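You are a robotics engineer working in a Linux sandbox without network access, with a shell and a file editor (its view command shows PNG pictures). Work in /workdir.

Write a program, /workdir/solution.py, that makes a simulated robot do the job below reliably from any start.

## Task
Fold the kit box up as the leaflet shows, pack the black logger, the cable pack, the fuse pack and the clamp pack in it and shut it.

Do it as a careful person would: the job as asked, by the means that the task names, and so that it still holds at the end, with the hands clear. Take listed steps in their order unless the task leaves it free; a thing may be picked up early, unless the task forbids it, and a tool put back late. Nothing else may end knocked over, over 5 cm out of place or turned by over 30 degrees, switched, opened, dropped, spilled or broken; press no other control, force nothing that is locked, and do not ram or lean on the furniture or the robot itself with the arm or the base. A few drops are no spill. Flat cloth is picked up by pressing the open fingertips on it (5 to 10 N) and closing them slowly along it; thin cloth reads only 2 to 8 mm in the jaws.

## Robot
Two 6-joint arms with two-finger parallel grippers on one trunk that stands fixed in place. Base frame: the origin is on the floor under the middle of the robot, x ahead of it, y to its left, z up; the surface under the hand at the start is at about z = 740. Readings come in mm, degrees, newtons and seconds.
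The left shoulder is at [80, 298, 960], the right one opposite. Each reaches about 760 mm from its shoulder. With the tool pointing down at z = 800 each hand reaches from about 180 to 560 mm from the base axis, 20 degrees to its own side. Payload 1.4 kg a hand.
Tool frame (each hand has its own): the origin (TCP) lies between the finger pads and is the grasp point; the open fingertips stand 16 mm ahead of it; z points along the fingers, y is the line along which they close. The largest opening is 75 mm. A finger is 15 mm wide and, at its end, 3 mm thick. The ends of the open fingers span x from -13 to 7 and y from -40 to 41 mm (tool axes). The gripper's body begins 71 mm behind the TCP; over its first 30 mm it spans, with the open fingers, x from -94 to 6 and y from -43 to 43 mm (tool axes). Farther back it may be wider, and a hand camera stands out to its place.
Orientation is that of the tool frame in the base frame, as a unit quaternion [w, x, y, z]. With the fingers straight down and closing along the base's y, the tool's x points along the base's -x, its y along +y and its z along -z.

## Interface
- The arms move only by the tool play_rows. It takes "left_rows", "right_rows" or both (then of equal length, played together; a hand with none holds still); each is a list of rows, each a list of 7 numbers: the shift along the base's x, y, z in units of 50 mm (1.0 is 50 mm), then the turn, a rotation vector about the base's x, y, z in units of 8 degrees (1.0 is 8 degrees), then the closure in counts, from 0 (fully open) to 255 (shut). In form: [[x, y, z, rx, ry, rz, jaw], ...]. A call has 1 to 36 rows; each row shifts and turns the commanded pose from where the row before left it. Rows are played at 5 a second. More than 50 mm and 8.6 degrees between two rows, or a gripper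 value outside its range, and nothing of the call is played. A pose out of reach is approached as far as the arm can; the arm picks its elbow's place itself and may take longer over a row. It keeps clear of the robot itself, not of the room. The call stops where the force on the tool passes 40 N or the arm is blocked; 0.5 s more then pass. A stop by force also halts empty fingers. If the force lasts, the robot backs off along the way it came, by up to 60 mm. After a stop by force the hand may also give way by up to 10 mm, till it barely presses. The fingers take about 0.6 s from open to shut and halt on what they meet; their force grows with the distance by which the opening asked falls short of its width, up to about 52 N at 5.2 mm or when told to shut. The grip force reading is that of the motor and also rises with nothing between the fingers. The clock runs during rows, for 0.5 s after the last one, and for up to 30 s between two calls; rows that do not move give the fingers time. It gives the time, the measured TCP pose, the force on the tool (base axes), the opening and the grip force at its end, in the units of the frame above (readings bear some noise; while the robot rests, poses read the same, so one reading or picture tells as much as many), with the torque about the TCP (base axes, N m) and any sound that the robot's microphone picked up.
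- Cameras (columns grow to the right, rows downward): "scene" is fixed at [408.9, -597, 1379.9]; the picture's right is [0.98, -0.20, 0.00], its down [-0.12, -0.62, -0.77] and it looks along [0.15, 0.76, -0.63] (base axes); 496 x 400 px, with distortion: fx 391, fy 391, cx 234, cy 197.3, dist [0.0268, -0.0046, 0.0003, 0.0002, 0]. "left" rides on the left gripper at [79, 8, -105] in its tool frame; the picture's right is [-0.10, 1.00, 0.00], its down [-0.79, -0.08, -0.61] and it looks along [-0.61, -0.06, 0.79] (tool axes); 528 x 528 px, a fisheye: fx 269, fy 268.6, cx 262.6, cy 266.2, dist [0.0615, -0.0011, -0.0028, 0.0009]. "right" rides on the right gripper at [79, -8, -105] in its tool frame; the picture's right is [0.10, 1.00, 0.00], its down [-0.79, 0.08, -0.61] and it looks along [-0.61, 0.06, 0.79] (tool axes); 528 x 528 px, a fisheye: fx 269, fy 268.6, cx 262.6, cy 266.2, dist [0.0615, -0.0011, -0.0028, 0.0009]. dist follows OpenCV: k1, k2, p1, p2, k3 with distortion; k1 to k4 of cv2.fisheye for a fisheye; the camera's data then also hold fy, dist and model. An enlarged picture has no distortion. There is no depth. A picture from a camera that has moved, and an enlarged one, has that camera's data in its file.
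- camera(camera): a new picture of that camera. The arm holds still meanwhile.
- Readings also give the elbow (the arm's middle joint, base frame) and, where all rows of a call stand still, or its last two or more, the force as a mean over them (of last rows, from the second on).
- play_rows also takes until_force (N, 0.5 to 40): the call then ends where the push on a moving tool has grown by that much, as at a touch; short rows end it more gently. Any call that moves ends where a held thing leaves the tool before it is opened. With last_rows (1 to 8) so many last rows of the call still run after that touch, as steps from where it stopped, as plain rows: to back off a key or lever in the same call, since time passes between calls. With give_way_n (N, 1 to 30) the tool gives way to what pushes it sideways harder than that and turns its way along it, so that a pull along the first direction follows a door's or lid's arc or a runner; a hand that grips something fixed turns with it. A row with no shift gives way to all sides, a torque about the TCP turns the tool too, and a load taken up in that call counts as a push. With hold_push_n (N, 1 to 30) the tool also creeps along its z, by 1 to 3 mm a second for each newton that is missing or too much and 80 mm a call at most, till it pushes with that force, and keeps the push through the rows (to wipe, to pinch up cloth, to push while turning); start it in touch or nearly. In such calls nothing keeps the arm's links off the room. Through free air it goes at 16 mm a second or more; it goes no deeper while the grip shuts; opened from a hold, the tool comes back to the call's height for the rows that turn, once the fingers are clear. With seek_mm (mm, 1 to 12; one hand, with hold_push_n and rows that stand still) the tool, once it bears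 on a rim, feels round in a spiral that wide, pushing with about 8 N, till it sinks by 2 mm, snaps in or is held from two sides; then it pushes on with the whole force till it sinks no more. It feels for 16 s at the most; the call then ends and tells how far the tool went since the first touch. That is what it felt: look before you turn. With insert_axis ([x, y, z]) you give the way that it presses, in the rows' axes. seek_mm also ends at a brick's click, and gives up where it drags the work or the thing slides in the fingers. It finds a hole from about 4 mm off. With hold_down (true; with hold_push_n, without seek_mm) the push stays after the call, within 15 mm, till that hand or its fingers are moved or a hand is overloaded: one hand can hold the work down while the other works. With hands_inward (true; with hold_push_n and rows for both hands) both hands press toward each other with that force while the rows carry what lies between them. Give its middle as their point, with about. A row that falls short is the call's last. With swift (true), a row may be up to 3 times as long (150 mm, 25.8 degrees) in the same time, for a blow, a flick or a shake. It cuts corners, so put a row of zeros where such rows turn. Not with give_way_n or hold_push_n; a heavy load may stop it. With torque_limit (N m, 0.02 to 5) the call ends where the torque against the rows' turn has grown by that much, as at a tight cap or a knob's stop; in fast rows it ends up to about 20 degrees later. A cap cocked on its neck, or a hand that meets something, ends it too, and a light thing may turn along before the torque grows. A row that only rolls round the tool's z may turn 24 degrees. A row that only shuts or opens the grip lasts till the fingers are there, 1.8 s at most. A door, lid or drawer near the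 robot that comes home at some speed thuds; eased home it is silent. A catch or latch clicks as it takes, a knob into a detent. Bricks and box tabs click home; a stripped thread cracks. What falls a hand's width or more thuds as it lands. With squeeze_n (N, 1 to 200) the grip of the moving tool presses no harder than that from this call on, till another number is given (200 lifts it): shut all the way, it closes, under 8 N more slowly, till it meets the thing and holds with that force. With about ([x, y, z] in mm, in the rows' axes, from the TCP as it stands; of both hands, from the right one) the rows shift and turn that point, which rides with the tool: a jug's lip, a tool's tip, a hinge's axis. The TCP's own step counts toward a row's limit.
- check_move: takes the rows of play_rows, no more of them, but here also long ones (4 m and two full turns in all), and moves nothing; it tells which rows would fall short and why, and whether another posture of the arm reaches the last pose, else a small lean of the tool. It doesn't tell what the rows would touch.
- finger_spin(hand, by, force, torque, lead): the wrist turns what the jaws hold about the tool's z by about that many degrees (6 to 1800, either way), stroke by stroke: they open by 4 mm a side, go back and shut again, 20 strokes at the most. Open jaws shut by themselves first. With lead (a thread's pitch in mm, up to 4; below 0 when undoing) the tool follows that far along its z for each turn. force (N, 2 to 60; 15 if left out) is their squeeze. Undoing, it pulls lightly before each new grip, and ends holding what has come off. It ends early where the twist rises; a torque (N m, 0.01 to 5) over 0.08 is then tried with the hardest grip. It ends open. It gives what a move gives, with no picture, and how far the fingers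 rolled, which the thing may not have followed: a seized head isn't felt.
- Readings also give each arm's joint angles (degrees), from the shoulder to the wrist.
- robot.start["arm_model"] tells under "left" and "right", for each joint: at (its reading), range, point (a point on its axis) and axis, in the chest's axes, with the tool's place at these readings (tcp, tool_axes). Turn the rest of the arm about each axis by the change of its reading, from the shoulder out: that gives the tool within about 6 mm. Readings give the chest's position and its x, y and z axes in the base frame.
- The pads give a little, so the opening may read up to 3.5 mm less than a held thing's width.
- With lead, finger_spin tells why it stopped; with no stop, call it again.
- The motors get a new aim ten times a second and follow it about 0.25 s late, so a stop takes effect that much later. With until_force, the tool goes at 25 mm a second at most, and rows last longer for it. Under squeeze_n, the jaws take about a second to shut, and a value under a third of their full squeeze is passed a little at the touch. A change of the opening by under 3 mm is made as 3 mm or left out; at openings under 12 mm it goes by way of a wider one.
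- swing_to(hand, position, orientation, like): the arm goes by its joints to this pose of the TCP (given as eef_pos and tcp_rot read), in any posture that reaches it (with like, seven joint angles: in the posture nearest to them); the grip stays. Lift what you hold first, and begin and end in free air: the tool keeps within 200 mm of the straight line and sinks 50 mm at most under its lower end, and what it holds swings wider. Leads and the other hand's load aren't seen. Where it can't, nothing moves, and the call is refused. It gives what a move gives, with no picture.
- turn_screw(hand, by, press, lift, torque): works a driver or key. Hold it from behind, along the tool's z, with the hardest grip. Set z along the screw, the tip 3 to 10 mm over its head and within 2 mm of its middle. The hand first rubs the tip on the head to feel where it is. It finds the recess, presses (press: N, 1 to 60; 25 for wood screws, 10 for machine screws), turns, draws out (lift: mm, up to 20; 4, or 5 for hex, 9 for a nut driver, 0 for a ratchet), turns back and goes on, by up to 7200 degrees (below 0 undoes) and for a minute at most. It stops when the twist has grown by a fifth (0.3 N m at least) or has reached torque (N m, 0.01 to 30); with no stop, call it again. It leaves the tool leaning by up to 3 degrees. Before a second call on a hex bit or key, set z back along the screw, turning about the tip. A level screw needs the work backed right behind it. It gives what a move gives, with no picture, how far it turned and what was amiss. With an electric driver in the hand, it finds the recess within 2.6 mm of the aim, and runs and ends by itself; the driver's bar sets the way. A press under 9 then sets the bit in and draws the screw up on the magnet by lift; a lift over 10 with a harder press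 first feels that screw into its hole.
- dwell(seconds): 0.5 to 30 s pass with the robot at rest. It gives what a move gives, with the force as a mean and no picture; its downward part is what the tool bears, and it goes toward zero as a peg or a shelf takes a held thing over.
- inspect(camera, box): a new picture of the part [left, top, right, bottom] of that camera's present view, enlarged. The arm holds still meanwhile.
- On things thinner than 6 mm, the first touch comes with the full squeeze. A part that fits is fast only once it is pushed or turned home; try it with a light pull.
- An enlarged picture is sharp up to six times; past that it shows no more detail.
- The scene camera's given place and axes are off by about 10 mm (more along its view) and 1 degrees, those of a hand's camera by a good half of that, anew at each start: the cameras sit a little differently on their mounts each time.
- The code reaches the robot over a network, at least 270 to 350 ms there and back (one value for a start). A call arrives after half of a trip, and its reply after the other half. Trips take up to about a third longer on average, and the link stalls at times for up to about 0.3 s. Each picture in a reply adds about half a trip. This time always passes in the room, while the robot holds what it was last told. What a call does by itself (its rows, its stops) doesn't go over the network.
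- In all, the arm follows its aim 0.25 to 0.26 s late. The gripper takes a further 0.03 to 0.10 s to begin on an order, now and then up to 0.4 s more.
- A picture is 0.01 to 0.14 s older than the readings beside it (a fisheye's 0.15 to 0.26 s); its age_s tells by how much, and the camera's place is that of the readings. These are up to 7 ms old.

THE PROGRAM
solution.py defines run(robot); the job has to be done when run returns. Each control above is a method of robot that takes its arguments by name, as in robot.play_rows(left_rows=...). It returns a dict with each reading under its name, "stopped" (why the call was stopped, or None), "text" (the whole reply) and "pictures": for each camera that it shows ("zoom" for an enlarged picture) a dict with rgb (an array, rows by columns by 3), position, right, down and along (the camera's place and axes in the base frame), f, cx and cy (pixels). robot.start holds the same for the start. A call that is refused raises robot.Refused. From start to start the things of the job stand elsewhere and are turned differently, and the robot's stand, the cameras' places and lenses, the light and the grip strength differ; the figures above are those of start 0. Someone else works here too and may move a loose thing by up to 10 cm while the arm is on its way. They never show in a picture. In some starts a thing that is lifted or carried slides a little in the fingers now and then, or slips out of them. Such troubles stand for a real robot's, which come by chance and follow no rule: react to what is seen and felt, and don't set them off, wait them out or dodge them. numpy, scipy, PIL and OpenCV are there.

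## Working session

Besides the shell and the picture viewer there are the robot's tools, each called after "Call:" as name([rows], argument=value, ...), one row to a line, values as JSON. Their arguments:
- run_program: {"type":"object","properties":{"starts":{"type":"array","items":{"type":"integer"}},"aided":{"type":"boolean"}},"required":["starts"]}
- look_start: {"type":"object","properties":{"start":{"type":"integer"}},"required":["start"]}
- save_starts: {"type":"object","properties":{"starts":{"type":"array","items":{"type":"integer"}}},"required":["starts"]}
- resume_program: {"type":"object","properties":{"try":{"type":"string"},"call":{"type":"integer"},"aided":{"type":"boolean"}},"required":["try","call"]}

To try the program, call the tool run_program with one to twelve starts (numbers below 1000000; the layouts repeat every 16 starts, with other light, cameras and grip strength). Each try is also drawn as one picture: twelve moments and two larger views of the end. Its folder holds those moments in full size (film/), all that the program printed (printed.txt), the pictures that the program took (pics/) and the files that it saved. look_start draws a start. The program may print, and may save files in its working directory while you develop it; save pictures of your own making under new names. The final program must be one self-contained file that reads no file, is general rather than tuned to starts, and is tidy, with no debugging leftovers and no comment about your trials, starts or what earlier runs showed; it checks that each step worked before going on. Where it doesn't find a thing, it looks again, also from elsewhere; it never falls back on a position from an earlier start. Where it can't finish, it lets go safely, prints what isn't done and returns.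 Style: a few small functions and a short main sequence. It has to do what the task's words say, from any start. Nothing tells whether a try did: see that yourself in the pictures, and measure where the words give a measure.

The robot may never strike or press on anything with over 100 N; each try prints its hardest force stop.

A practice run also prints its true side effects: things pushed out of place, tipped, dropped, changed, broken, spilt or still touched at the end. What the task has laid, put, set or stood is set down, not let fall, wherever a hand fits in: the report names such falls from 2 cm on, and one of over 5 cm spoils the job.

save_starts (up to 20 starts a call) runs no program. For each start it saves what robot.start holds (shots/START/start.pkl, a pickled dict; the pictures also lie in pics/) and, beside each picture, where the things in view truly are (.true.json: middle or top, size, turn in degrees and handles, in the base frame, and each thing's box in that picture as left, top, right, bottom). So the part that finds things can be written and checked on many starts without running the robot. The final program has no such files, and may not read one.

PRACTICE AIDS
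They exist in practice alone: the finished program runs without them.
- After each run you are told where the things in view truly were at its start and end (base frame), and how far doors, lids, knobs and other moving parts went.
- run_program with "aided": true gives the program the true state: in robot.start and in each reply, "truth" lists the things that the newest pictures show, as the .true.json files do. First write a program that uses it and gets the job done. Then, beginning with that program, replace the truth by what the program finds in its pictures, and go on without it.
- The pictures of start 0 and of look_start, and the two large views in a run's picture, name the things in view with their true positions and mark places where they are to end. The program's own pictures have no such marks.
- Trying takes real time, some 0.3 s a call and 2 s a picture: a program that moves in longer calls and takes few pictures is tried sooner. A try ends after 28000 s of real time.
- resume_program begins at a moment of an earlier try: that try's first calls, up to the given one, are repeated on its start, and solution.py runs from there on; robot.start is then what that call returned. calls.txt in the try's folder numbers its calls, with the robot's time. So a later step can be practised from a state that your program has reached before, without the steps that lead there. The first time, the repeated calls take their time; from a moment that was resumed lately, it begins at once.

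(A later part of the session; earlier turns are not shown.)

```bash
cd /workdir && ls && wc -l core.py box.py cal.py table.py act.py fold.py pack.py main.py dbg.py && cat main.py
```

```text
act.py
bench.py
box.py
cal.pkl
cal.py
core.py
dbg.py
dry.py
e1.py
e2.py
e3.py
ed.py
fold.py
fv.py
kin.py
lg.sh
lib0.py
lq.sh
main.py
mk.py
mont.py
off.py
old
pack.py
pics
runs
shots
solution.py
start0
table.py
tv.py
v
vis0.py
x1.py
x2.py
  389 core.py
  231 box.py
  101 cal.py
  109 table.py
  142 act.py
  377 fold.py
  238 pack.py
  218 main.py
  141 dbg.py
 1946 total


# ---------------------------------------------------------------- the job

def attempts(count, what):
    """Count the tries at a step, and give up the job after the last."""
    yield from range(count)
    raise Trouble(what)


def work_place(box, table, inset):
    """Where both arms can work on the blank, with its middle at least `inset` from the table's edge."""
    return on_table(max(385, table.edge + inset), np.clip(box.pose[1, 3], 75, 165))


def slide_blank(body, box, table, goal):
    """Bring the blank to a place unless it lies near it."""
    for count in attempts(10, "the blank could not be moved"):
        miss = gap(box.pose, goal)
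        if np.linalg.norm(miss[:2]) < 14 + 2 * count and abs(miss[5]) < 5 + count / 2:
            return
        if count == 0:
            clear_way(body, box, table, goal)
        with recovering(body):
            drag(body, box, goal)
            park(body, "right")
        look(body, box)


def fold_side(body, box, table, s):
    side, bends = ("side", s), 0
    for _ in attempts(12, "a side would not stand up"):
        if bends >= 2 and box.angles[side] > 74:
            return
        slide_blank(body, box, table, work_place(box, table, 122))
        with recovering(body):
            if box.angles[side] > 33:
                overbend_side(body, box, s, 152 + 3 * min(bends, 1))
                bends += 1
            elif box.angles[side] > 14:
                lever_side(body, box, s)
            elif box.angles["front ear", s] > 12:
                twist_side(body, box, s)
            else:
                lift_ear(body, box, s)
        look(body, box, {side: (0, 95), ("front ear", s): (-12, 40), ("back ear", s): (-12, 12)})


def lay_out(body, box, table):
    goal = work_place(box, table, 122)
    clear_way(body, box, table, goal, 40)
    look(body, box)
    slide_blank(body, box, table, goal)


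def fold_sides(body, box, table):
    for s in (NEAR, FAR):
        fold_side(body, box, table, s)


def fold_ears(body, box, table):
    """Turn the ears in, a pair at a time, and again if the blank gave way meanwhile."""
    for name in ("back ear", "front ear"):
        for _ in attempts(6, "an ear would not turn in"):
            ears = [(name, s) for s in (FAR, NEAR) if box.angles[name, s] < 77]
            if not ears:
                break
            slide_blank(body, box, table, work_place(box, table, 95))
            hand, other = sorted(HANDS, key=lambda h: ear_grip(body, box, h, ears[0])[0])
            park(body, hand)
            with recovering(body):
                press_down(body, box, other)
                for ear in ears:
                    turn_ear(body, box, hand, ear)
                park(body, hand)
                lift_off(body, other)
                park(body, other)
            before = box.pose
            look(body, box, {ear: (0, 95) for ear in ears})
            if abs(gap(before, box.pose)[5]) > 6:
                box.angles.update({ear: min(box.angles[ear], 72) for ear in ears})


def close_front(body, box):
    """Raise the front wall and roll the inner wall in, while the right hand holds the box."""
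    park(body, "left")
    held = hold_side(body, box)
    look(body, box, y=100)
    if box.angles["front"] < 22:
        raise_front(body, box, held)
        look(body, box, {"front": (0, 70)}, y=100)
    if box.angles["front"] < 22:
        raise Trouble("the front wall did not come up")
    body.move({"right": [Stop(held, push=-Z * 18)]})
    roll_front(body, box)
    squeeze_front(body, box)
    park(body, "left")
    let_go(body, "right")
    park(body, "right")


def fold_front(body, box, table):
    """Work on the front wall till its tabs are heard to click home."""
    body.clicks = 0
    for _ in attempts(7, "the front wall would not lock"):
        if box.angles["front"] < 10:
            slide_blank(body, box, table, work_place(box, table, 95))
        with recovering(body):
            if box.angles["front"] < 78:
                close_front(body, box)
            else:
                go(body, "left", holding(box).pose, 40)
                squeeze_front(body, box)
            look(body, box, y=30)
            press_front(body, box)
        if body.clicks:
            box.angles.update(dict.fromkeys(("front", "top", "inner", *product(("side", "front ear"), (NEAR, FAR))), 90))
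            return look(body, box)
        look(body, box, {"front": (0, 92), "top": (0, 92), "inner": (0, 110)}, y=60)


def crease_lid(body, box, table):
    """Work through the lid's creases, each time on the first that is not yet bent enough."""
    pushed = False
    for count in attempts(14, "the lid would not fold"):
        angles, ranges = box.angles, {"back": (0, 60), "lid": (0, 70)}
        wings = [s for s in (FAR, NEAR) if angles["wing", s] < 80 and angles["flap"] < 40]
        edges_done = not wings and angles["flap"] > 68
        if edges_done and angles["back"] > 29:
            return
        with recovering(body):
            if count % 2:
                press_front(body, box)
            if pushed and angles["back"] < 9:
                free_back(body, box)
            take_hold(body, box)
            if angles["lid"] < 18 and angles["back"] < 10:
                raise_lid(body, box)
            elif edges_done or angles["back"] < (29 if len(wings) == 2 else 14):
                carry(body, box, on_table(385, 90))
                pushed = True
                raise_back(body, box, 85 if edges_done else 96)
            elif wings:
                ranges["wing", wings[0]] = (0, 100)
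                carry(body, box, on_table(372, 60, -35) if wings[0] == FAR else on_table(385, 65, -18))
                turn_wing(body, box, wings[0])
            else:
                ranges["flap"] = (0, 92)
                carry(body, box, on_table(400, 90))
                turn_flap(body, box)
            release(body, box)
            park(body, "right", height=250)
        look(body, box, ranges, y=20)


def settle_box(body, box, table):
    """Bring the open box to where both hands can fill and shut it, with its lid clear of the packs behind it."""
    x, y, yaw = SHUTTING
    overhang = -Box(on_table(0, 0, yaw), box.angles).rims()[..., 1].min()
    clear = [pose[1, 3] + overhang + 108 for pose in table.packs.values() if pose[1, 3] < -70]
    goal = on_table(x, min(max([y] + clear), 150), yaw)
    for _ in attempts(5, "the box could not be moved"):
        miss = gap(box.pose, goal)
        if np.linalg.norm(miss[:2]) < 18 and abs(miss[5]) < 7:
            return park(body, "left")
        with recovering(body):
            take_hold(body, box)
            carry(body, box, goal)
            release(body, box)
        look(body, box, y=30)


def fill_box(body, box, table):
    with recovering(body):
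        press_front(body, box)
    for name in SLOTS:
        hand = None
        for count in attempts(8, f"the {name} could not be put in the box"):
            if hand is None:
                settle_box(body, box, table)
            hand = find_pack(body, box, table, name, hand)
            if lies_in_slot(box, table, name):
                break
            if not stow(body, box, table, name, hand, 15 + 15 * count):
                hand = None
                look(body, box, y=30)
        fly(body, box, hand, parked(hand))
        look(body, box, y=30)


def shut_box(body, box, table):
    for _ in attempts(5, "the lid would not stay shut"):
        if box.angles["back"] + box.angles["lid"] < 120:
            crease_lid(body, box, table)
            settle_box(body, box, table)
        with recovering(body):
            lower_lid(body, box)
            tuck_flap(body, box)
        look(body, box, {"back": (0, 92), "lid": (0, 96), "flap": (20, 92)}, y=30)
        if box.angles["back"] + box.angles["lid"] > 173 and box.angles["flap"] > 45:
            return park(body, "left")


STAGES = {"laying the blank ready": lay_out, "folding the sides": fold_sides, "turning the ears in": fold_ears,
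          "locking the front wall": fold_front, "folding the lid": crease_lid, "packing": fill_box,
          "shutting the box": shut_box}


def run(robot):
    body, to_do = Body(robot), list(STAGES)
    try:
        box, table = survey(body)
        for name, stage in STAGES.items():
            stage(body, box, table)
            to_do.remove(name)
    except (Trouble, robot.Refused) as why:
        withdraw(body)
        print(f"Stopped: {why}. Not done: {', '.join(to_do)}.")
```

```bash
cd /workdir && cat fold.py
```

```text
# ---------------------------------------------------------------- sides and ears

def swing(box, grip, crease, angles):
    """Frames of a grip that rides on a panel while its crease bends."""
    return [box.bent({crease: a}).frames()[crease] @ grip for a in angles]


class SideCrease:
    """A side's crease as the left hand meets it. Angles count up from the flat side."""

    DEPTH = 49.4

    def __init__(self, box, s):
        self.origin, self.out, self.home = box.at(91.4 * s, 30, CARD), box.way(s, 0, 0), box.way(0, 1, 0)

    def way(self, angle):
        return self.out * cos(angle) + Z * sin(angle)

    def jaws(self, point, steep, lean, offset):
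        """Jaws across the crease, the hand standing at the angle `steep`, their middle `offset` outward of a point."""
        return tool(self.origin + point + self.way(steep - 90) * offset,
                    -self.way(steep) * cos(lean) - self.home * sin(lean), self.home, (6, 0, 0))


def lift_ear(body, box, s):
    """Lift a front ear from the table: one finger stands on the card while the other takes the ear's end along."""
    foot = vec(111 * s, 77, CARD - 1)

    def pose(lean, angle, width=66):
        return box.pose @ turn_about(foot, X * angle) @ tool(foot, vec(sin(lean), 0, -cos(lean)), -X, (5, -width / 2, 0))

    lean = easiest(body.arms["left"], (0, 10, -7, 20, -13, 28), lambda a: [pose(a, t) for t in (-4, 20, 40, 58)])
    go(body, "left", raised(pose(lean, -4, OPEN), 10), OPEN)
    stops = [Stop(pose(lean, -4, w), w, -Z * 3) for w in (OPEN, OPEN, 70, 65, 65)]
    body.move({"left": stops + [Stop(pose(lean, -4), push=-Z * force) for force in (8, 13, 16)]}, step=4)
    stops = [Stop(pose(lean, a), 0, -Z * 16) for a in np.r_[-4, -4, -4, -3:4, steps(5, 58, 4)]]
    body.move({"left": stops}, rest=2, squeeze_n=11)
    check_grip(body, "left", 45, "ear")
    body.move({"left": [Stop(pose(lean, 58, 70), 70)] * 2 + [Stop(backed(pose(lean, 58, 70), 40))]})
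    box.angles["front ear", s] = 28


def twist_side(body, box, s):
    """Start a side by turning it at its lifted ear."""
    side = ("side", s)
    grips = [tool(vec(117 * s, 112, 4), vec(0, -sin(a), -cos(a)), Y, (6, 0, 0)) for a in (20, 30)]
    grip = easiest(body.arms["left"], grips, lambda g: swing(box, g, side, (0, 20, 40, 54)))
    start = box.frames()[side] @ grip
    go(body, "left", backed(start, 30), 66)
    body.move({"left": [Stop(start), Stop(start, push=-Z * 3)]}, step=10)
    body.move({"left": [Stop(start, 0, -Z * 3)]}, rest=4, squeeze_n=30)
    check_grip(body, "left", 30, "ear")
    body.move({"left": [Stop(T, push=-Z * 3) for T in swing(box, grip, side, steps(0, 54))]}, rest=2)
    back = swing(box, grip, side, steps(54, 25, 7))
    body.move({"left": [Stop(T) for T in back] + [Stop(back[-1], 66)] * 2 + [Stop(backed(back[-1], 50))]})
    box.angles[side] = 24


def lever_side(body, box, s):
    """Take a started side nearly upright, with one finger in its crease and the other at its edge."""
    crease = SideCrease(box, s)

    def pose(lean, steep, width=46):
        return crease.jaws(-crease.out * 2.4, steep, lean, width / 2)

    lean, top = easiest(body.arms["left"], [(a, t) for t in (145, 135) for a in (10, 25, 35)],
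                        lambda o: [pose(o[0], t) for t in (90, 120, o[1])])
    go(body, "left", raised(pose(lean, 90, 62), 8), 62)
    stops = [Stop(pose(lean, 90, 62), push=-Z * force) for force in (0, 6, 12)]
    stops += [Stop(pose(lean, a), 0, -Z * 12) for a in np.r_[90, 90, steps(90, top)]]
    body.move({"left": stops}, rest=2, squeeze_n=15)
    loose = body.arms["left"].width + 6
    back = [Stop(raised(pose(lean, top - a), a / 10), loose, -Z * force) for a, force in ((0, 6), (8, 2), (16, 0), (30, 0))]
    free = raised(pose(lean, top - 30, 66), 5)
    body.move({"left": back + [Stop(free, 66)] * 2 + [Stop(backed(free, 50))]})
    box.angles["side", s] = 42


def overbend_side(body, box, s, top):
    """Draw a side upright between the jaws, then bend it well past upright."""
    crease, start = SideCrease(box, s), min(box.angles["side", s], 65)
    deep = min(crease.DEPTH * sin(start) - 6, 0.55 * crease.DEPTH)

    def stop(lean, angle, clear=0):
        steep = max(angle, 90)
        width = deep * sin(steep - angle) / cos(steep - angle) + CARD + 2 * clear
        edge = crease.way(angle) * crease.DEPTH + (crease.way(angle - 90) - Z) * CARD / 2
        pose = crease.jaws(edge - crease.way(steep) * deep, steep, lean, clear - width / 2)
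        return Stop(pose, width if angle < 88 else 0, -Z * np.interp(angle, (start, 90, top), (0, 2, 8)))

    lean = easiest(body.arms["left"], (10, 20, 30), lambda a: [stop(a, t).pose for t in (start, 90, 115, 135)])
    ready = stop(lean, start, 16)
    go(body, "left", ready.pose, ready.jaw)
    body.move({"left": [stop(lean, a) for a in np.r_[start, steps(start, 90, 8)]]}, rest=2, squeeze_n=200)
    check_grip(body, "left", 1, "side")
    body.move({"left": [stop(lean, a) for a in steps(90, top)]}, rest=3)
    back = [stop(lean, a) for a in steps(top, 90, 7)]
    body.move({"left": back + [Stop(back[-1].pose, 36)] * 2 + [Stop(backed(back[-1].pose, 50))]})
    box.angles.update({("side", s): 84, ("front ear", s): 0, ("back ear", s): -8})


def ear_grip(body, box, hand, ear):
    """The easiest way to take an ear from above: its strain, the grip and the ear's angle to begin at."""
    s, out = ear[1], PANELS[ear][1]
    upright, spot = box.bent({("side", s): 88}), X * s * 128 + out * 121 + Z * CARD / 2
    options = [(tool(spot, -X * s, out * c), max(a, box.angles[ear])) for a in (5, 20, 35) for c in (-1, 1)]
    return min(((strain(body.arms[hand], swing(upright, grip, ear, (first, 90, 125, 162))), grip, first)
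                for grip, first in options), key=lambda option: option[0])


def turn_ear(body, box, hand, ear):
    """Take an ear by its faces and roll it in, well past square."""
    _, grip, first = ear_grip(body, box, hand, ear)
    upright = box.bent({("side", ear[1]): 88})
    poses = swing(upright, grip, ear, steps(first, 166, 7))
    start = poses[0].copy()
    start[:2, 3] = box.at(*grip[:3, 3], ear)[:2]
    go(body, hand, start, 44, box.headroom())
    stops = [Stop(blend(start, poses[0], t), 44 * (1 - t)) for t in (0.3, 0.6, 1, 1, 1)]
    body.move({hand: stops + [Stop(T) for T in poses]}, turn=8, rest=3, squeeze_n=200)
    check_grip(body, hand, 1, "ear")
    back = swing(upright, grip, ear, steps(166, 90, 7))
    body.move({hand: [Stop(T) for T in back] + [Stop(back[-1], 30)] * 2 + [Stop(raised(back[-1], 50))]}, turn=8, rest=0)
    box.angles[ear] = 86


# ---------------------------------------------------------------- the front wall

def hold_side(body, box):
    """Keep the box still and its near side upright with the right hand."""
    def pose(angle):
        spot = box.bent({("side", NEAR): angle}).at(-118, -25, CARD / 2, ("side", NEAR)) * [1, 1, 0] + Z * (TABLE + 11)
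        return tool(spot, box.way(0, sin(30), -cos(30)), box.way(0, -1, 0))

    go(body, "right", pose(box.angles["side", NEAR]), 40)
    body.move({"right": [Stop(pose(a), w) for a, w in ((82, 26), (88, 12), (91, 0))]}, rest=4, squeeze_n=200)
    check_grip(body, "right", 1, "side")
    box.angles["side", NEAR] = 90
    return pose(91)


def front_stop(box, y, z, tilt, width, finger, push=(0, 0)):
    """Jaws across the front wall with the tip of the inner (-1) or outer (1) finger at (y, z)."""
    return Stop(placed(box, (0, y, z), (0, -sin(tilt), -cos(tilt)), -X, (0, finger * width / 2, 0)), width, box.way(0, *push))


def raise_front(body, box, held):
    """Tip the box by its held side, slip a finger under its front edge and push the front wall up."""
    def stop(angle, radius, force=4):
        return front_stop(box, 86.5 + radius * cos(angle), 5 + radius * sin(angle), 35, 70, 1,
                          (-force, force * cos(angle) / 4))

    def tip(angle, force=0):
        return Stop(turn_about(box.at(0, -341, 0), box.way(angle, 0, 0)) @ held, push=-Z * force)

    body.move({"right": [tip(a) for a in (0, 1, 2, 3, 3.6)]})
    go(body, "left", stop(0, 125).pose, 70)
    body.move({"left": [stop(0, r, 0) for r in (110, 100, 93, 88)]})
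    body.move({"right": [tip(2), tip(1, 3.6), tip(0, 9), tip(0, 18)],
               "left": [stop(a, 88, f) for a, f in ((0, 1), (2, 2), (4, 3), (6, 4))]})
    body.move({"left": [stop(a, 88) for a in steps(8, 86, 6)]})
    body.move({"left": [stop(a, 90, 0) for a in (80, 65, 50)] + [Stop(raised(stop(35, 115).pose, 70))]})
    box.angles.update(front=42, top=2, inner=5)


def roll_front(body, box):
    """Roll the inner wall over the ears and down into the box, with the outer finger behind the front wall."""
    if box.angles["top"] + box.angles["inner"] < 30:
        lead = [(206, 30, 18, 0), (186, 30, 18, 0), (170, 48, 16, 0), (152, 62, 8, 0), (130, 70, 0, 0), (107, 84, 10, 20),
                (87, 90, 20, 50), (72, 87, 25, 68), (68, 85, 25, 68), (68, 85, 25, 68), (59, 75, 25, 62)]
    else:
        lead = [(125, 92, 45, 70), (45, 92, 45, 70), (49, 75, 37, 62)]
    down = [(54, 65, 25, 56), (53, 55, 25, 51), (54, 42, 18, 46), (57, 28, 9, 40), (60, 16, 0, 36), (60, 8, 0, 36)]
    go(body, "left", front_stop(box, *lead[0], -1).pose, lead[0][3], 130)
    stops = [front_stop(box, *p, -1, (-3, 0)) for p in lead[1:]] + [front_stop(box, *p, -1, (0, -5)) for p in down]
    body.move({"left": stops + [front_stop(box, 66, 8, 0, 36, -1, (0, -2))]}, step=6, turn=4)
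    body.grip("left", 24, 16, 0)
    if not 6 < body.arms["left"].width < 12:
        box.angles.update(front=51, top=53, inner=53)
        raise Trouble("the inner wall did not roll in")
    box.angles.update({"front": 90, "top": 75, "inner": 105, ("side", FAR): 89})


def squeeze_front(body, box):
    """Squeeze the double wall higher up and rock it inward, so that its tabs start in their slots."""
    def stop(lean, force, width=0):
        return Stop(placed(box, (0, 83, 19), (0, sin(lean), -cos(lean)), -X), width, -Z * force)

    body.move({"left": [Stop(body.arms["left"].place(), 24)] * 2 + [stop(0, 0, 24)] * 3})
    body.move({"left": [stop(0, 1)] * 7 + [stop(0, 8), stop(4, 8), stop(8, 8)]}, rest=2, squeeze_n=25)
    body.move({"left": [stop(3, 1)]})
    let_go(body, "left")


def bear_on_front(body, box, lean, force):
    pose = placed(box, (0, 82 + lean / 10, 53), (0, -sin(lean), -cos(lean)), Y, (lean / 5, 0, 0))
    go(body, "left", raised(pose, 10), 70)
    body.move({"left": [Stop(pose, push=-Z * f) for f in np.linspace(0, force, 5)]}, step=4, rest=3)


def press_front(body, box):
    """Press the tabs home from above."""
    bear_on_front(body, box, 0, 26)
    lift_off(body, "left")


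# ---------------------------------------------------------------- the lid

def holding(box, force=0, tilt=0):
    """The left hand on the double front wall, with the box's back end tipped up by `tilt`."""
    return Stop(placed(tipped(box, tilt), (0, 83, 20), -Z, -X), push=-Z * force)


def tipped(box, angle):
    return Box(turn_about(box.at(0, 88, 0), box.way(-angle, 0, 0)) @ box.pose, box.angles)


def take_hold(body, box):
    go(body, "left", holding(box).pose, 44)
    body.move({"left": [Stop(holding(box).pose, 0)]}, rest=6, squeeze_n=30)
    check_grip(body, "left", 6, "double wall")


def carry(body, box, goal):
    """Slide the held box to a new place."""
    body.move({"left": [holding(box), holding(Box(goal)), holding(Box(goal), 10)]}, step=12, turn=4, rest=2)
    box.pose = goal


def release(body, box):
    here = holding(box)
    body.move({"left": [here] * 3 + [Stop(here.pose, 44)] * 2 + [Stop(raised(here.pose, 70))]})


def by_flap(box, back, lid, flap=0, lean=15):
    grip = tool(vec(0, -320, CARD / 2), vec(sin(lean), cos(lean), 0), -X)
    return Stop(box.bent({"back": back, "lid": lid, "flap": flap}).frames()["flap"] @ grip)


def raise_lid(body, box):
    """Tip the box so that the lid stands clear of the table, take its flap and swing it up."""
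    body.move({"left": [holding(box, tilt=a) for a in steps(0, 22, 3)]})
    start = by_flap(tipped(box, 22), -3, box.angles["lid"]).pose
    body.move({"right": way_to(body, "right", backed(start, 50), 70) + [Stop(start)]}, step=40, turn=8)
    body.move({"right": [Stop(start, 0)]}, rest=4, squeeze_n=200)
    check_grip(body, "right", 1, "flap")
    goal = on_table(385, min(90, box.pose[1, 3]))
    way = [(Box(blend(box.pose, goal, t)), 22 - 22 * t, 35 * t) for t in np.linspace(0, 1, 11)]
    box.pose = goal
    body.move({"left": [holding(moved, tilt=tilt) for moved, tilt, _ in way] + [holding(box, 12)],
               "right": [by_flap(tipped(moved, tilt), 0, lid) for moved, tilt, lid in way]})
    body.move({"right": [by_flap(box, 0, a) for a in np.r_[steps(35, 108, 7), steps(108, 55, 10)]]})
    let_go(body, "right", 60)
    box.angles["lid"] = 45


def raise_back(body, box, top):
    """Tip the box, lay the fingers under its back wall and push that upright by its top corner."""
    def stop(tilt, angle, force=0):
        wall = tipped(box, tilt).bent({"back": angle})
        steep = np.interp(tilt + angle, (16, 100), (27, 92))
        along = box.way(sin(15), cos(15) * cos(steep), -cos(15) * sin(steep))
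        pose = tool(wall.at(0, -136, -10, "back"), along, box.way(-1, 0, 0), (0, 0, -24))
        return Stop(pose, 0, wall.way(0, 0, force, "back"))

    start, angles = stop(16, -10).pose, np.linspace(0, top, 15)
    body.move({"right": way_to(body, "right", backed(start, 270), 0, 230)}, step=45, turn=8)
    body.move({"left": [holding(box, tilt=a) for a in steps(0, 16, 3)]})
    body.move({"right": [Stop(backed(start, d)) for d in (60, 30, 10, 0)]})
    for part in np.split(angles, 3):
        tilts = np.interp(part, (10, 55), (16, 0))
        stops = [stop(t, a, min(6, 2 + a / 3)) for t, a in zip(tilts, part)]
        against = [Stop(holding(box, tilt=t).pose, push=-s.push * [0.5, 0.5, 0] - Z * 4) for t, s in zip(tilts, stops)]
        body.move({"right": stops, "left": against}, rest=2)
    body.move({"right": [stop(0, a) for a in steps(top - 15, 30, 15)] + [Stop(backed(stop(0, 30).pose, 130))],
               "left": [holding(box, 12)]})
    park(body, "right")
    box.angles.update(back=0.45 * top, lid=45)


def free_back(body, box):
    """Turn the back ears in again: one that stands out keeps the back wall down."""
    bear_on_front(body, box, 30, 14)
    for s in (FAR, NEAR):
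        box.angles["back ear", s] = 72
        turn_ear(body, box, "right", ("back ear", s))
    park(body, "right", height=250)
    lift_off(body, "left")


def turn_wing(body, box, s):
    """Take a wing by its faces from the flap's end, roll it nearly flat onto the lid and hold it there to set."""
    wing, grip = ("wing", s), tool(vec(117 * s, -266, CARD / 2), vec(-s * sin(22), cos(22), 0), -X * s)

    def pose(angle, slope=30):
        return box.bent({"back": slope, "lid": slope, wing: angle}).frames()[wing] @ grip

    first, spot = max(0, box.angles[wing]), box.frames()[wing] @ grip
    start, end = frame(spot[:3, 3], blend(spot, pose(first), 0.4)[:3, :3]), pose(92, 35)
    body.move({"right": way_to(body, "right", backed(start, 50), OPEN, 260) + [Stop(backed(start, d)) for d in (20, 6, 0)]},
              step=40, turn=8)
    body.move({"right": [Stop(pose(first), 24)] + [Stop(pose(first))] * 2 + [Stop(pose(first), 0)]}, step=15, rest=4, squeeze_n=200)
    check_grip(body, "right", 1, "wing")
    body.move({"right": [Stop(pose(a)) for a in steps(first + 7, 172, 7)]}, turn=8, rest=3)
    body.wait(15)
    stops = [Stop(pose(a)) for a in steps(172, 105, 7)] + [Stop(end)] + [Stop(end, 24)] * 2
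    body.move({"right": stops + [Stop(backed(end, 70))]}, turn=8, rest=0)
    box.angles.update({"back": 35, "lid": 40, wing: 90})


def turn_flap(body, box):
    """Take the flap by its faces and bend it well past square while lowering the lid."""
    first = [box.angles[c] for c in ("back", "lid", "flap")]
    start = by_flap(box, *first).pose
    body.move({"right": way_to(body, "right", backed(start, 60), OPEN, 290) + [Stop(start)]}, step=40, turn=8)
    body.move({"right": [Stop(start, 0)]}, rest=4, squeeze_n=200)
    check_grip(body, "right", 1, "flap")
    body.move({"right": [by_flap(box, *a) for a in np.linspace(first, (8, 2, 146), 20)]}, rest=2)
    body.wait(15)
    stops = [by_flap(box, *a) for a in np.linspace((8, 2, 146), (10, 35, 80), 8)]
    body.move({"right": stops + [Stop(stops[-1].pose, OPEN)] * 2 + [Stop(raised(backed(stops[-1].pose, 40), 60))]})
    box.angles.update(back=15, lid=35, flap=82)


# ---------------------------------------------------------------- shutting

def astride(box, rear, front, push=(0, 0), spare=0):
    """Open jaws with their fingertips on two points, one each side of a crease of the lid."""
    outward = box.way(1, 0, 0)
    along = unit(np.cross(front - rear, outward)) * cos(12) + outward * sin(12)
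    return Stop(tool((rear + front) / 2, along, -outward), np.linalg.norm(front - rear) + spare, box.way(0, *push))


def on_lid(box, back, lid, reach):
    return box.bent({"back": back, "lid": lid}).at(0, -135.5 - reach, 0, "lid")


def lower_lid(body, box):
    """Push the back wall upright against the left hand, then roll over its top till the wings are in the box."""
    def raising(back):
        finger = on_lid(box, back, 45, np.interp(back, (50, 90), (12, 20)))
        return astride(box, finger - 30 * box.way(0, sin(25), cos(25)), finger, (np.interp(back, (first, 90), (0, 4)), 0))

    def lowering(lid, push):
        return astride(box, box.at(0, -87, 38), on_lid(box, 90, lid, np.interp(lid, (45, 60), (20, 52))), push)

    first, block = box.angles["back"], placed(box, (0, 90, 32), (0.15, -sin(50), -cos(50)), -X)
    go(body, "left", backed(block, 8), 0)
    start = raising(first).pose
    body.move({"right": way_to(body, "right", backed(start, 130), 30, 200) + [Stop(backed(start, d)) for d in (30, 10)]},
              step=40, turn=8)
    body.move({"right": [raising(a) for a in steps(first, 90, 4)], "left": [Stop(block, push=box.way(0, -3, 0))]}, rest=2)
    body.move({"right": [lowering(a, (4, 0)) for a in steps(45, 60, 1.5)] + [lowering(60, (0, 0))] * 2}, rest=2)


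def tuck_flap(body, box):
    """Bend the flap in between the left fingers, lead it down behind the front wall and press the lid home."""
    def guiding(lid, flap, spare=0):
        face = box.bent({"back": 90, "lid": lid, "flap": flap}).at(0, -321, 0, "flap")
        return astride(box, on_lid(box, 90, lid, 138), face, (0, -1), spare)

    def pressing(height, force):
        return astride(box, box.at(0, 44, height), box.at(0, 70, height + 2), (0, -force))

    ready = guiding(66, 80, 14)
    above = backed(ready.pose, 45)
    body.move({"left": [Stop(backed(body.arms["left"].place(), 70)), Stop(frame(box.way(0, 60, 0)) @ above, 70), Stop(above)]})
    body.move({"left": [ready] + [guiding(*a) for a in np.linspace((66, 80), (70, 112), 5)]}, step=8, rest=3)
    body.move({"left": [guiding(*a) for a in np.linspace((70, 112), (80, 106), 7)]}, rest=2)
    body.move({"left": [pressing(*a) for a in ((68, 2), (60, 3), (52, 5), (48, 8), (48, 10))]}, step=5, turn=5, rest=2)
    body.wait(15)
    let_go(body, "right", OPEN)
    body.move({"left": [pressing(*a) for a in ((48, 6), (49, 2), (52, 0), (60, 0), (120, 0))]})
    park(body, "right", height=150)
    box.angles.update(back=88, lid=92, flap=86)
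```

```bash
cd /workdir && cat core.py
```

```text
from contextlib import contextmanager, suppress
from itertools import product

import cv2
import numpy as np
from scipy.ndimage import map_coordinates
from scipy.spatial.transform import Rotation

TABLE = 740.0
HANDS = ("left", "right")
X, Y, Z = np.eye(3)
DOWN = np.diag([-1.0, 1.0, -1.0])
TIP = 16.0
OPEN = 75.0
HULL = ((100, 0, -133), (0, 62, -130), (0, -62, -130), (-94, 0, -90))
ROW = np.repeat([50, 8], 3)


class Trouble(Exception):
    """A step could not be done."""


# ---------------------------------------------------------------- geometry

def vec(*v):
    return np.array(v, float)


def unit(v):
    return np.asarray(v, float) / np.linalg.norm(v)


def sin(a):
    return np.sin(np.radians(a))


def cos(a):
    return np.cos(np.radians(a))


def rot(v):
    """Rotation matrix of a rotation vector in degrees."""
    return cv2.Rodrigues(np.radians(np.asarray(v, float)))[0]


def rotvec(R):
    return np.degrees(cv2.Rodrigues(np.ascontiguousarray(R))[0].ravel())


def frame(p=(0, 0, 0), R=np.eye(3)):
    T = np.eye(4)
    T[:3, :3], T[:3, 3] = R, p
    return T


def inverse(T):
    return frame(-T[:3, :3].T @ T[:3, 3], T[:3, :3].T)


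def apply(T, P):
    return np.asarray(P, float) @ T[:3, :3].T + T[:3, 3]


def turn_about(point, v):
    R = rot(v)
    return frame(point - R @ point, R)


def nudge(x):
    return frame(x[:3], rot(x[3:6]))


def gap(A, B):
    """Shift and turn that take frame A to frame B."""
    return np.r_[B[:3, 3] - A[:3, 3], rotvec(B[:3, :3] @ A[:3, :3].T)]


def blend(A, B, t):
    d = gap(A, B) * t
    return frame(A[:3, 3] + d[:3], rot(d[3:]) @ A[:3, :3])


def tool(point, along, camera_side, at=(0, 0, 0)):
    """Fingertip frame that points `along` and has its own point `at` on `point`."""
    z = unit(along)
    x = unit(camera_side - z * (z @ camera_side))
    R = np.c_[x, np.cross(z, x), z]
    return frame(point - R @ np.asarray(at, float), R)


def steps(start, end, size=5):
    return np.linspace(start, end, int(abs(end - start) / size) + 2)


def yaw_of(T):
    return np.degrees(np.arctan2(T[1, 0], T[0, 0]))


def on_table(x, y, yaw=0):
    return frame((x, y, TABLE), rot(Z * yaw))


def levelled(T):
    return on_table(T[0, 3], T[1, 3], yaw_of(T))


def raised(T, height):
    return frame(Z * height) @ T


def at_height(T, height):
    return raised(T, max(0, TABLE + height - T[2, 3]))


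def backed(T, distance):
    return T @ frame(-Z * distance)


def minimise(misses, x):
    """Least squares that gives little weight to misses of more than a few units."""
    for scale in (100, 10, 3):
        r = misses(x)
        J = np.stack([misses(x + 0.02 * e) - r for e in np.eye(len(x))], 1) / 0.02
        step = np.zeros(len(x))
        for _ in range(5):
            w = 1 / (1 + ((r + J @ step) / scale) ** 2)
            step = -np.linalg.solve(J.T @ (J * w[:, None]), J.T @ (w * r))
        x = x + step
    return x


# ---------------------------------------------------------------- arms

class Arm:
    """Kinematics of one arm. All its frames have their origin between the fingertips."""

    SLIP = vec(0.47, 0.6, 1.0, 1.2, 1.05, 0.8)
    SAG = vec(0, 0.3, 0, 0.1, 0, 0)
    STIFF = np.radians(vec(88, 88, 88, 16, 16, 16))
    PLAY = 0.11

    def __init__(self, name, start):
        model, chest = start["arm_model"][name], vec(*start["chest position"])
        used = [0, 1, 3, 4, 5, 6]
        self.name = name
        self.home = np.array(model["at"])[used]
        self.limits = np.array(model["range"])[used] + [2.5, -2.5]
        self.points = np.array(model["point"])[used] + chest
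        self.axes = np.array([unit(model["axis"][j]) for j in used])
        axes = np.array(model["tool_axes"])
        self.rest = tool(chest + model["tcp"], axes[2], axes[0], (0, 0, -TIP))
        self.offsets = np.zeros(6)
        self.push, self.way = np.zeros(3), np.zeros(6)
        self.blind = np.zeros(start["pictures"][name]["rgb"].shape[:2], "u1")
        self.read(start)
        self.aim = self.plan = self.q
        self.jaw = self.width
        self.mount = inverse(self.forward(self.q)) @ camera_frame(start["pictures"][name])

    def read(self, reply):
        self.q = np.array(reply[self.name + "_joint angles"])[[0, 1, 3, 4, 5, 6]]
        self.width = reply[self.name + "_gripper_width"]

    def chain(self, q):
        T, points, axes = np.eye(4), [], []
        for point, axis, angle in zip(self.points, self.axes, q - self.home):
            points.append(apply(T, point))
            axes.append(T[:3, :3] @ axis)
            T = T @ turn_about(point, axis * angle)
        return T @ self.rest, np.array(points), np.array(axes)

    def forward(self, q):
        return self.chain(q)[0]

    def jacobian(self, q):
        T, points, axes = self.chain(q)
        return T, np.vstack([np.radians(np.cross(axes, T[:3, 3] - points)).T, axes.T])

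    def lead(self):
        """How much of each joint's friction its command takes up, and which way."""
        return np.clip((self.aim + self.SAG - self.q) / self.friction(self.q), -1, 1)

    def link_angles(self):
        """Joint angles of the links: the readings less the play in the gears."""
        return self.q - self.PLAY * self.lead()

    def pose(self):
        return self.forward(self.link_angles() + self.offsets)

    def place(self):
        """Where the hand is, or where it was sent if it is pressing and so bent."""
        return self.forward(self.plan + self.offsets) if self.push.any() else self.pose()

    def solve(self, T, q):
        """Joint readings near q that put the fingertips at T, and the miss in mm."""
        weight = vec(1, 1, 1, 2, 2, 2)
        for _ in range(40):
            now, J = self.jacobian(q + self.offsets)
            miss, J = gap(now, T) * weight, J * weight[:, None]
            stuck = np.zeros(6, bool)
            for _ in range(2):
                K = J * ~stuck
                step = np.linalg.solve(K.T @ K + 0.02 * np.eye(6), K.T @ miss)
                stuck = ((q <= self.limits[:, 0]) & (step < 0)) | ((q >= self.limits[:, 1]) & (step > 0))
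                if not stuck.any():
                    break
            q = np.clip(q + step * min(1, 15 / max(abs(step).max(), 1e-9)), *self.limits.T)
            if abs(step).max() < 0.02:
                break
        return q, np.linalg.norm(gap(self.forward(q + self.offsets), T) * weight)

    def posture(self, T):
        """Joint readings for T, found from the usual elbow-up posture."""
        d = T[:3, 3] - self.points[0]
        swing = np.degrees(np.arctan2(d[1], d[0])) * self.axes[0, 2]
        return self.solve(T, vec(swing, 35, 85, 55, 90, 0))

    def path(self, stops, step, turn):
        """Joint readings, jaw opening and push for each row along the stops.

        A hand that is pressing goes on from where it was sent, since its links are bent."""
        if not self.push.any():
            self.plan = self.q
            self.way = self.lead()
        q, T, jaw, push = self.plan, self.forward(self.plan + self.offsets), self.jaw, self.push
        rows = []
        for stop in stops:
            d = gap(T, stop.pose)
            n = max(1, int(np.ceil(max(np.linalg.norm(d[:3]) / step, np.linalg.norm(d[3:]) / turn))))
            q0, q1 = q, self.posture(stop.pose)[0] if stop.free else None
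            jaw0, jaw = jaw, jaw if stop.jaw is None else stop.jaw
            if stop.free:
                n = max(n, int(abs(q1 - q0).max() / 7) + 1)
            for t in np.arange(1, n + 1) / n:
                q = q0 + t * (q1 - q0) if stop.free else self.solve(blend(T, stop.pose, t), q)[0]
                rows.append((q, jaw0 + t * (jaw - jaw0), push + t * (stop.push - push)))
            T, push = stop.pose, stop.push
        self.push = push
        return rows

    def friction(self, q):
        """How far each joint's command has to lead it. The shoulder's friction grows with the reach."""
        points = self.chain(q)[1]
        return self.SLIP + vec(0, np.linalg.norm((points[4] - points[1])[:2]) / 330, 0, 0, 0, 0)

    def aims(self, path):
        """Joint commands that lead the wanted angles by the joints' friction and load."""
        out = []
        for q, jaw, push in path:
            moving = abs(q - self.plan) > 0.1
            self.way = np.where(moving, np.sign(q - self.plan), self.way * 0.7)
            self.plan = np.where(moving, q, self.plan)
            torque = np.degrees(self.jacobian(q)[1][:3].T @ push) / 1000
            lead = np.where(moving | (abs(torque) < 0.02), self.way, np.tanh(torque / self.STIFF))
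            out.append((q - self.SAG + lead * self.friction(q) + torque / self.STIFF, jaw))
        return out

    def rows(self, aims):
        """Rows for play_rows, split where one would be too long."""
        tcp, out = frame((0, 0, -TIP)), []
        for q, jaw in aims:
            d = gap(self.forward(self.aim) @ tcp, self.forward(q) @ tcp)
            n = int(max(np.linalg.norm(d[:3]) / 49, np.linalg.norm(d[3:]) / 8.4)) + 1
            counts = float(np.clip(255 * (1 - jaw / OPEN), 0, 255))
            out.append([[*map(float, d / n / ROW), counts]] * n)
            self.aim, self.jaw = q, jaw
        return out


class Stop:
    """A place on a hand's way: its frame, jaw opening and the force that it exerts there."""

    def __init__(self, pose, jaw=None, push=(0, 0, 0), free=False):
        self.pose, self.jaw, self.push, self.free = pose, jaw, np.asarray(push, float), free


class Body:
    """Both arms and the calls that move them."""

    def __init__(self, robot):
        self.robot = robot
        self.arms = {h: Arm(h, robot.start) for h in HANDS}
        self.reply = robot.start
        self.clicks, self.adrift = 0, set()

    def play(self, aims, **options):
        count = max(len(a) for a in aims.values())
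        groups = {h: self.arms[h].rows(a + a[-1:] * (count - len(a))) for h, a in aims.items()}
        rows = {h: [] for h in aims}
        for i in range(count):
            n = max(len(g[i]) for g in groups.values())
            for h, g in groups.items():
                rows[h] += [[v * len(g[i]) / n for v in g[i][0][:6]] + g[i][0][6:]] * n
        total = len(next(iter(rows.values())))
        for i in range(0, total, 36):
            self.reply = self.robot.play_rows(**{h + "_rows": r[i:i + 36] for h, r in rows.items()}, **options)
            self.clicks += "".join(line for line in self.reply["text"].splitlines() if "heard" in line).count("click")
            for arm in self.arms.values():
                arm.read(self.reply)
            if self.reply["stopped"] or "out of reach" in self.reply["text"]:
                why = self.reply["stopped"] or "a pose was out of reach"
                for hand in HANDS:
                    self.resync(hand)
                raise Trouble(why)

    def move(self, ways, step=30, turn=6, rest=1, **options):
        """Take each named hand along its stops."""
        for hand in self.adrift & set(ways):
            self.resync(hand)
        aims = {h: self.arms[h].aims(self.arms[h].path(stops, step, turn)) for h, stops in ways.items()}
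        self.play({h: a + a[-1:] * rest for h, a in aims.items()}, **options)

    def allows(self, hand, poses):
        """Whether the robot finds these poses in reach and clear of itself."""
        arm = self.arms[hand]
        postures = [arm.aim] + [arm.posture(T)[0] for T in poses]
        way = [backed(arm.forward(q), TIP) for a, b in zip(postures, postures[1:]) for q in np.linspace(a, b, 4)]
        rows = [[*map(float, gap(A, B) / ROW), 0] for A, B in zip(way, way[1:])]
        with suppress(self.robot.Refused):
            return "short by" not in self.robot.check_move(**{hand + "_rows": rows})["text"]
        return False

    def grip(self, hand, *jaws, squeeze=200):
        """Work the jaws with the arm at rest."""
        self.play({hand: [(self.arms[hand].aim, jaw) for jaw in jaws + jaws[-1:] * 2]}, squeeze_n=squeeze)

    def wait(self, seconds):
        self.reply = self.robot.dwell(seconds=seconds)

    def resync(self, hand):
        """Command the pose that the hand has, so that its command is known exactly. Till then it is adrift."""
        arm = self.arms[hand]
        arm.aim, arm.push, tcp = arm.q, np.zeros(3), arm.forward(arm.q) @ frame(-Z * TIP)
        quaternion = np.roll(Rotation.from_matrix(tcp[:3, :3]).as_quat(), 1)
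        self.adrift.add(hand)
        with suppress(self.robot.Refused):
            self.reply = self.robot.swing_to(hand=hand, position=tcp[:3, 3].tolist(), orientation=quaternion.tolist(),
                                             like=self.reply[hand + "_joint angles"])
            self.adrift.remove(hand)
        arm.read(self.reply)

    def picture(self, hand):
        return dict(self.robot.camera(camera=hand)["pictures"][hand], hand=hand, q=self.arms[hand].link_angles())

    def eye(self, shot):
        """Where the hand camera stood for this picture."""
        arm = self.arms[shot["hand"]]
        return arm.forward(shot["q"] + arm.offsets) @ arm.mount


# ---------------------------------------------------------------- pictures

def camera_frame(shot):
    return tool(vec(*shot["position"]), vec(*shot["along"]), vec(*shot["right"]))


def project(shot, P):
    """Pixels of points that are given in the camera's own frame."""
    r = np.hypot(P[..., 0], P[..., 1]) + 1e-9
    t = np.arctan2(r, P[..., 2])
    s = t * np.polyval(np.r_[np.array(shot["dist"])[::-1], 1], t * t) / r
    return np.stack([shot["cx"] + shot["f"] * P[..., 0] * s, shot["cy"] + shot["fy"] * P[..., 1] * s], -1)


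def sample(image, xy):
    return map_coordinates(image, [xy[..., 1], xy[..., 0]], order=1)


def balanced(shot):
    """The picture scaled so that the table reads white."""
    rgb = shot["rgb"].astype("f4")
    level = rgb.sum(2)
    bright = rgb[level >= np.percentile(level, 80)]
    tint = (bright[:, 0] - bright[:, 2]) / bright.sum(1)
    return rgb / np.median(bright[tint <= np.percentile(tint, 30)], 0)


def in_lens(shot, xy):
    return (np.hypot(xy[..., 0] - shot["cx"], xy[..., 1] - shot["cy"]) < 288) & (xy.min(-1) > 1) & (xy.max(-1) < 526)


def top_view(body, shot, xs, ys, height=0):
    """The picture laid out on a level plane (rows along x, columns along y), and where it shows that plane."""
    P = np.stack([*np.meshgrid(xs, ys, indexing="ij"), np.full((len(xs), len(ys)), TABLE + height)], -1)
    xy = project(shot, apply(inverse(body.eye(shot)), P)).astype("f4")
    hidden = cv2.remap(body.arms[shot["hand"]].blind, xy, None, cv2.INTER_NEAREST)
    return cv2.remap(balanced(shot), xy, None, cv2.INTER_LINEAR), in_lens(shot, xy) & (hidden == 0)
```

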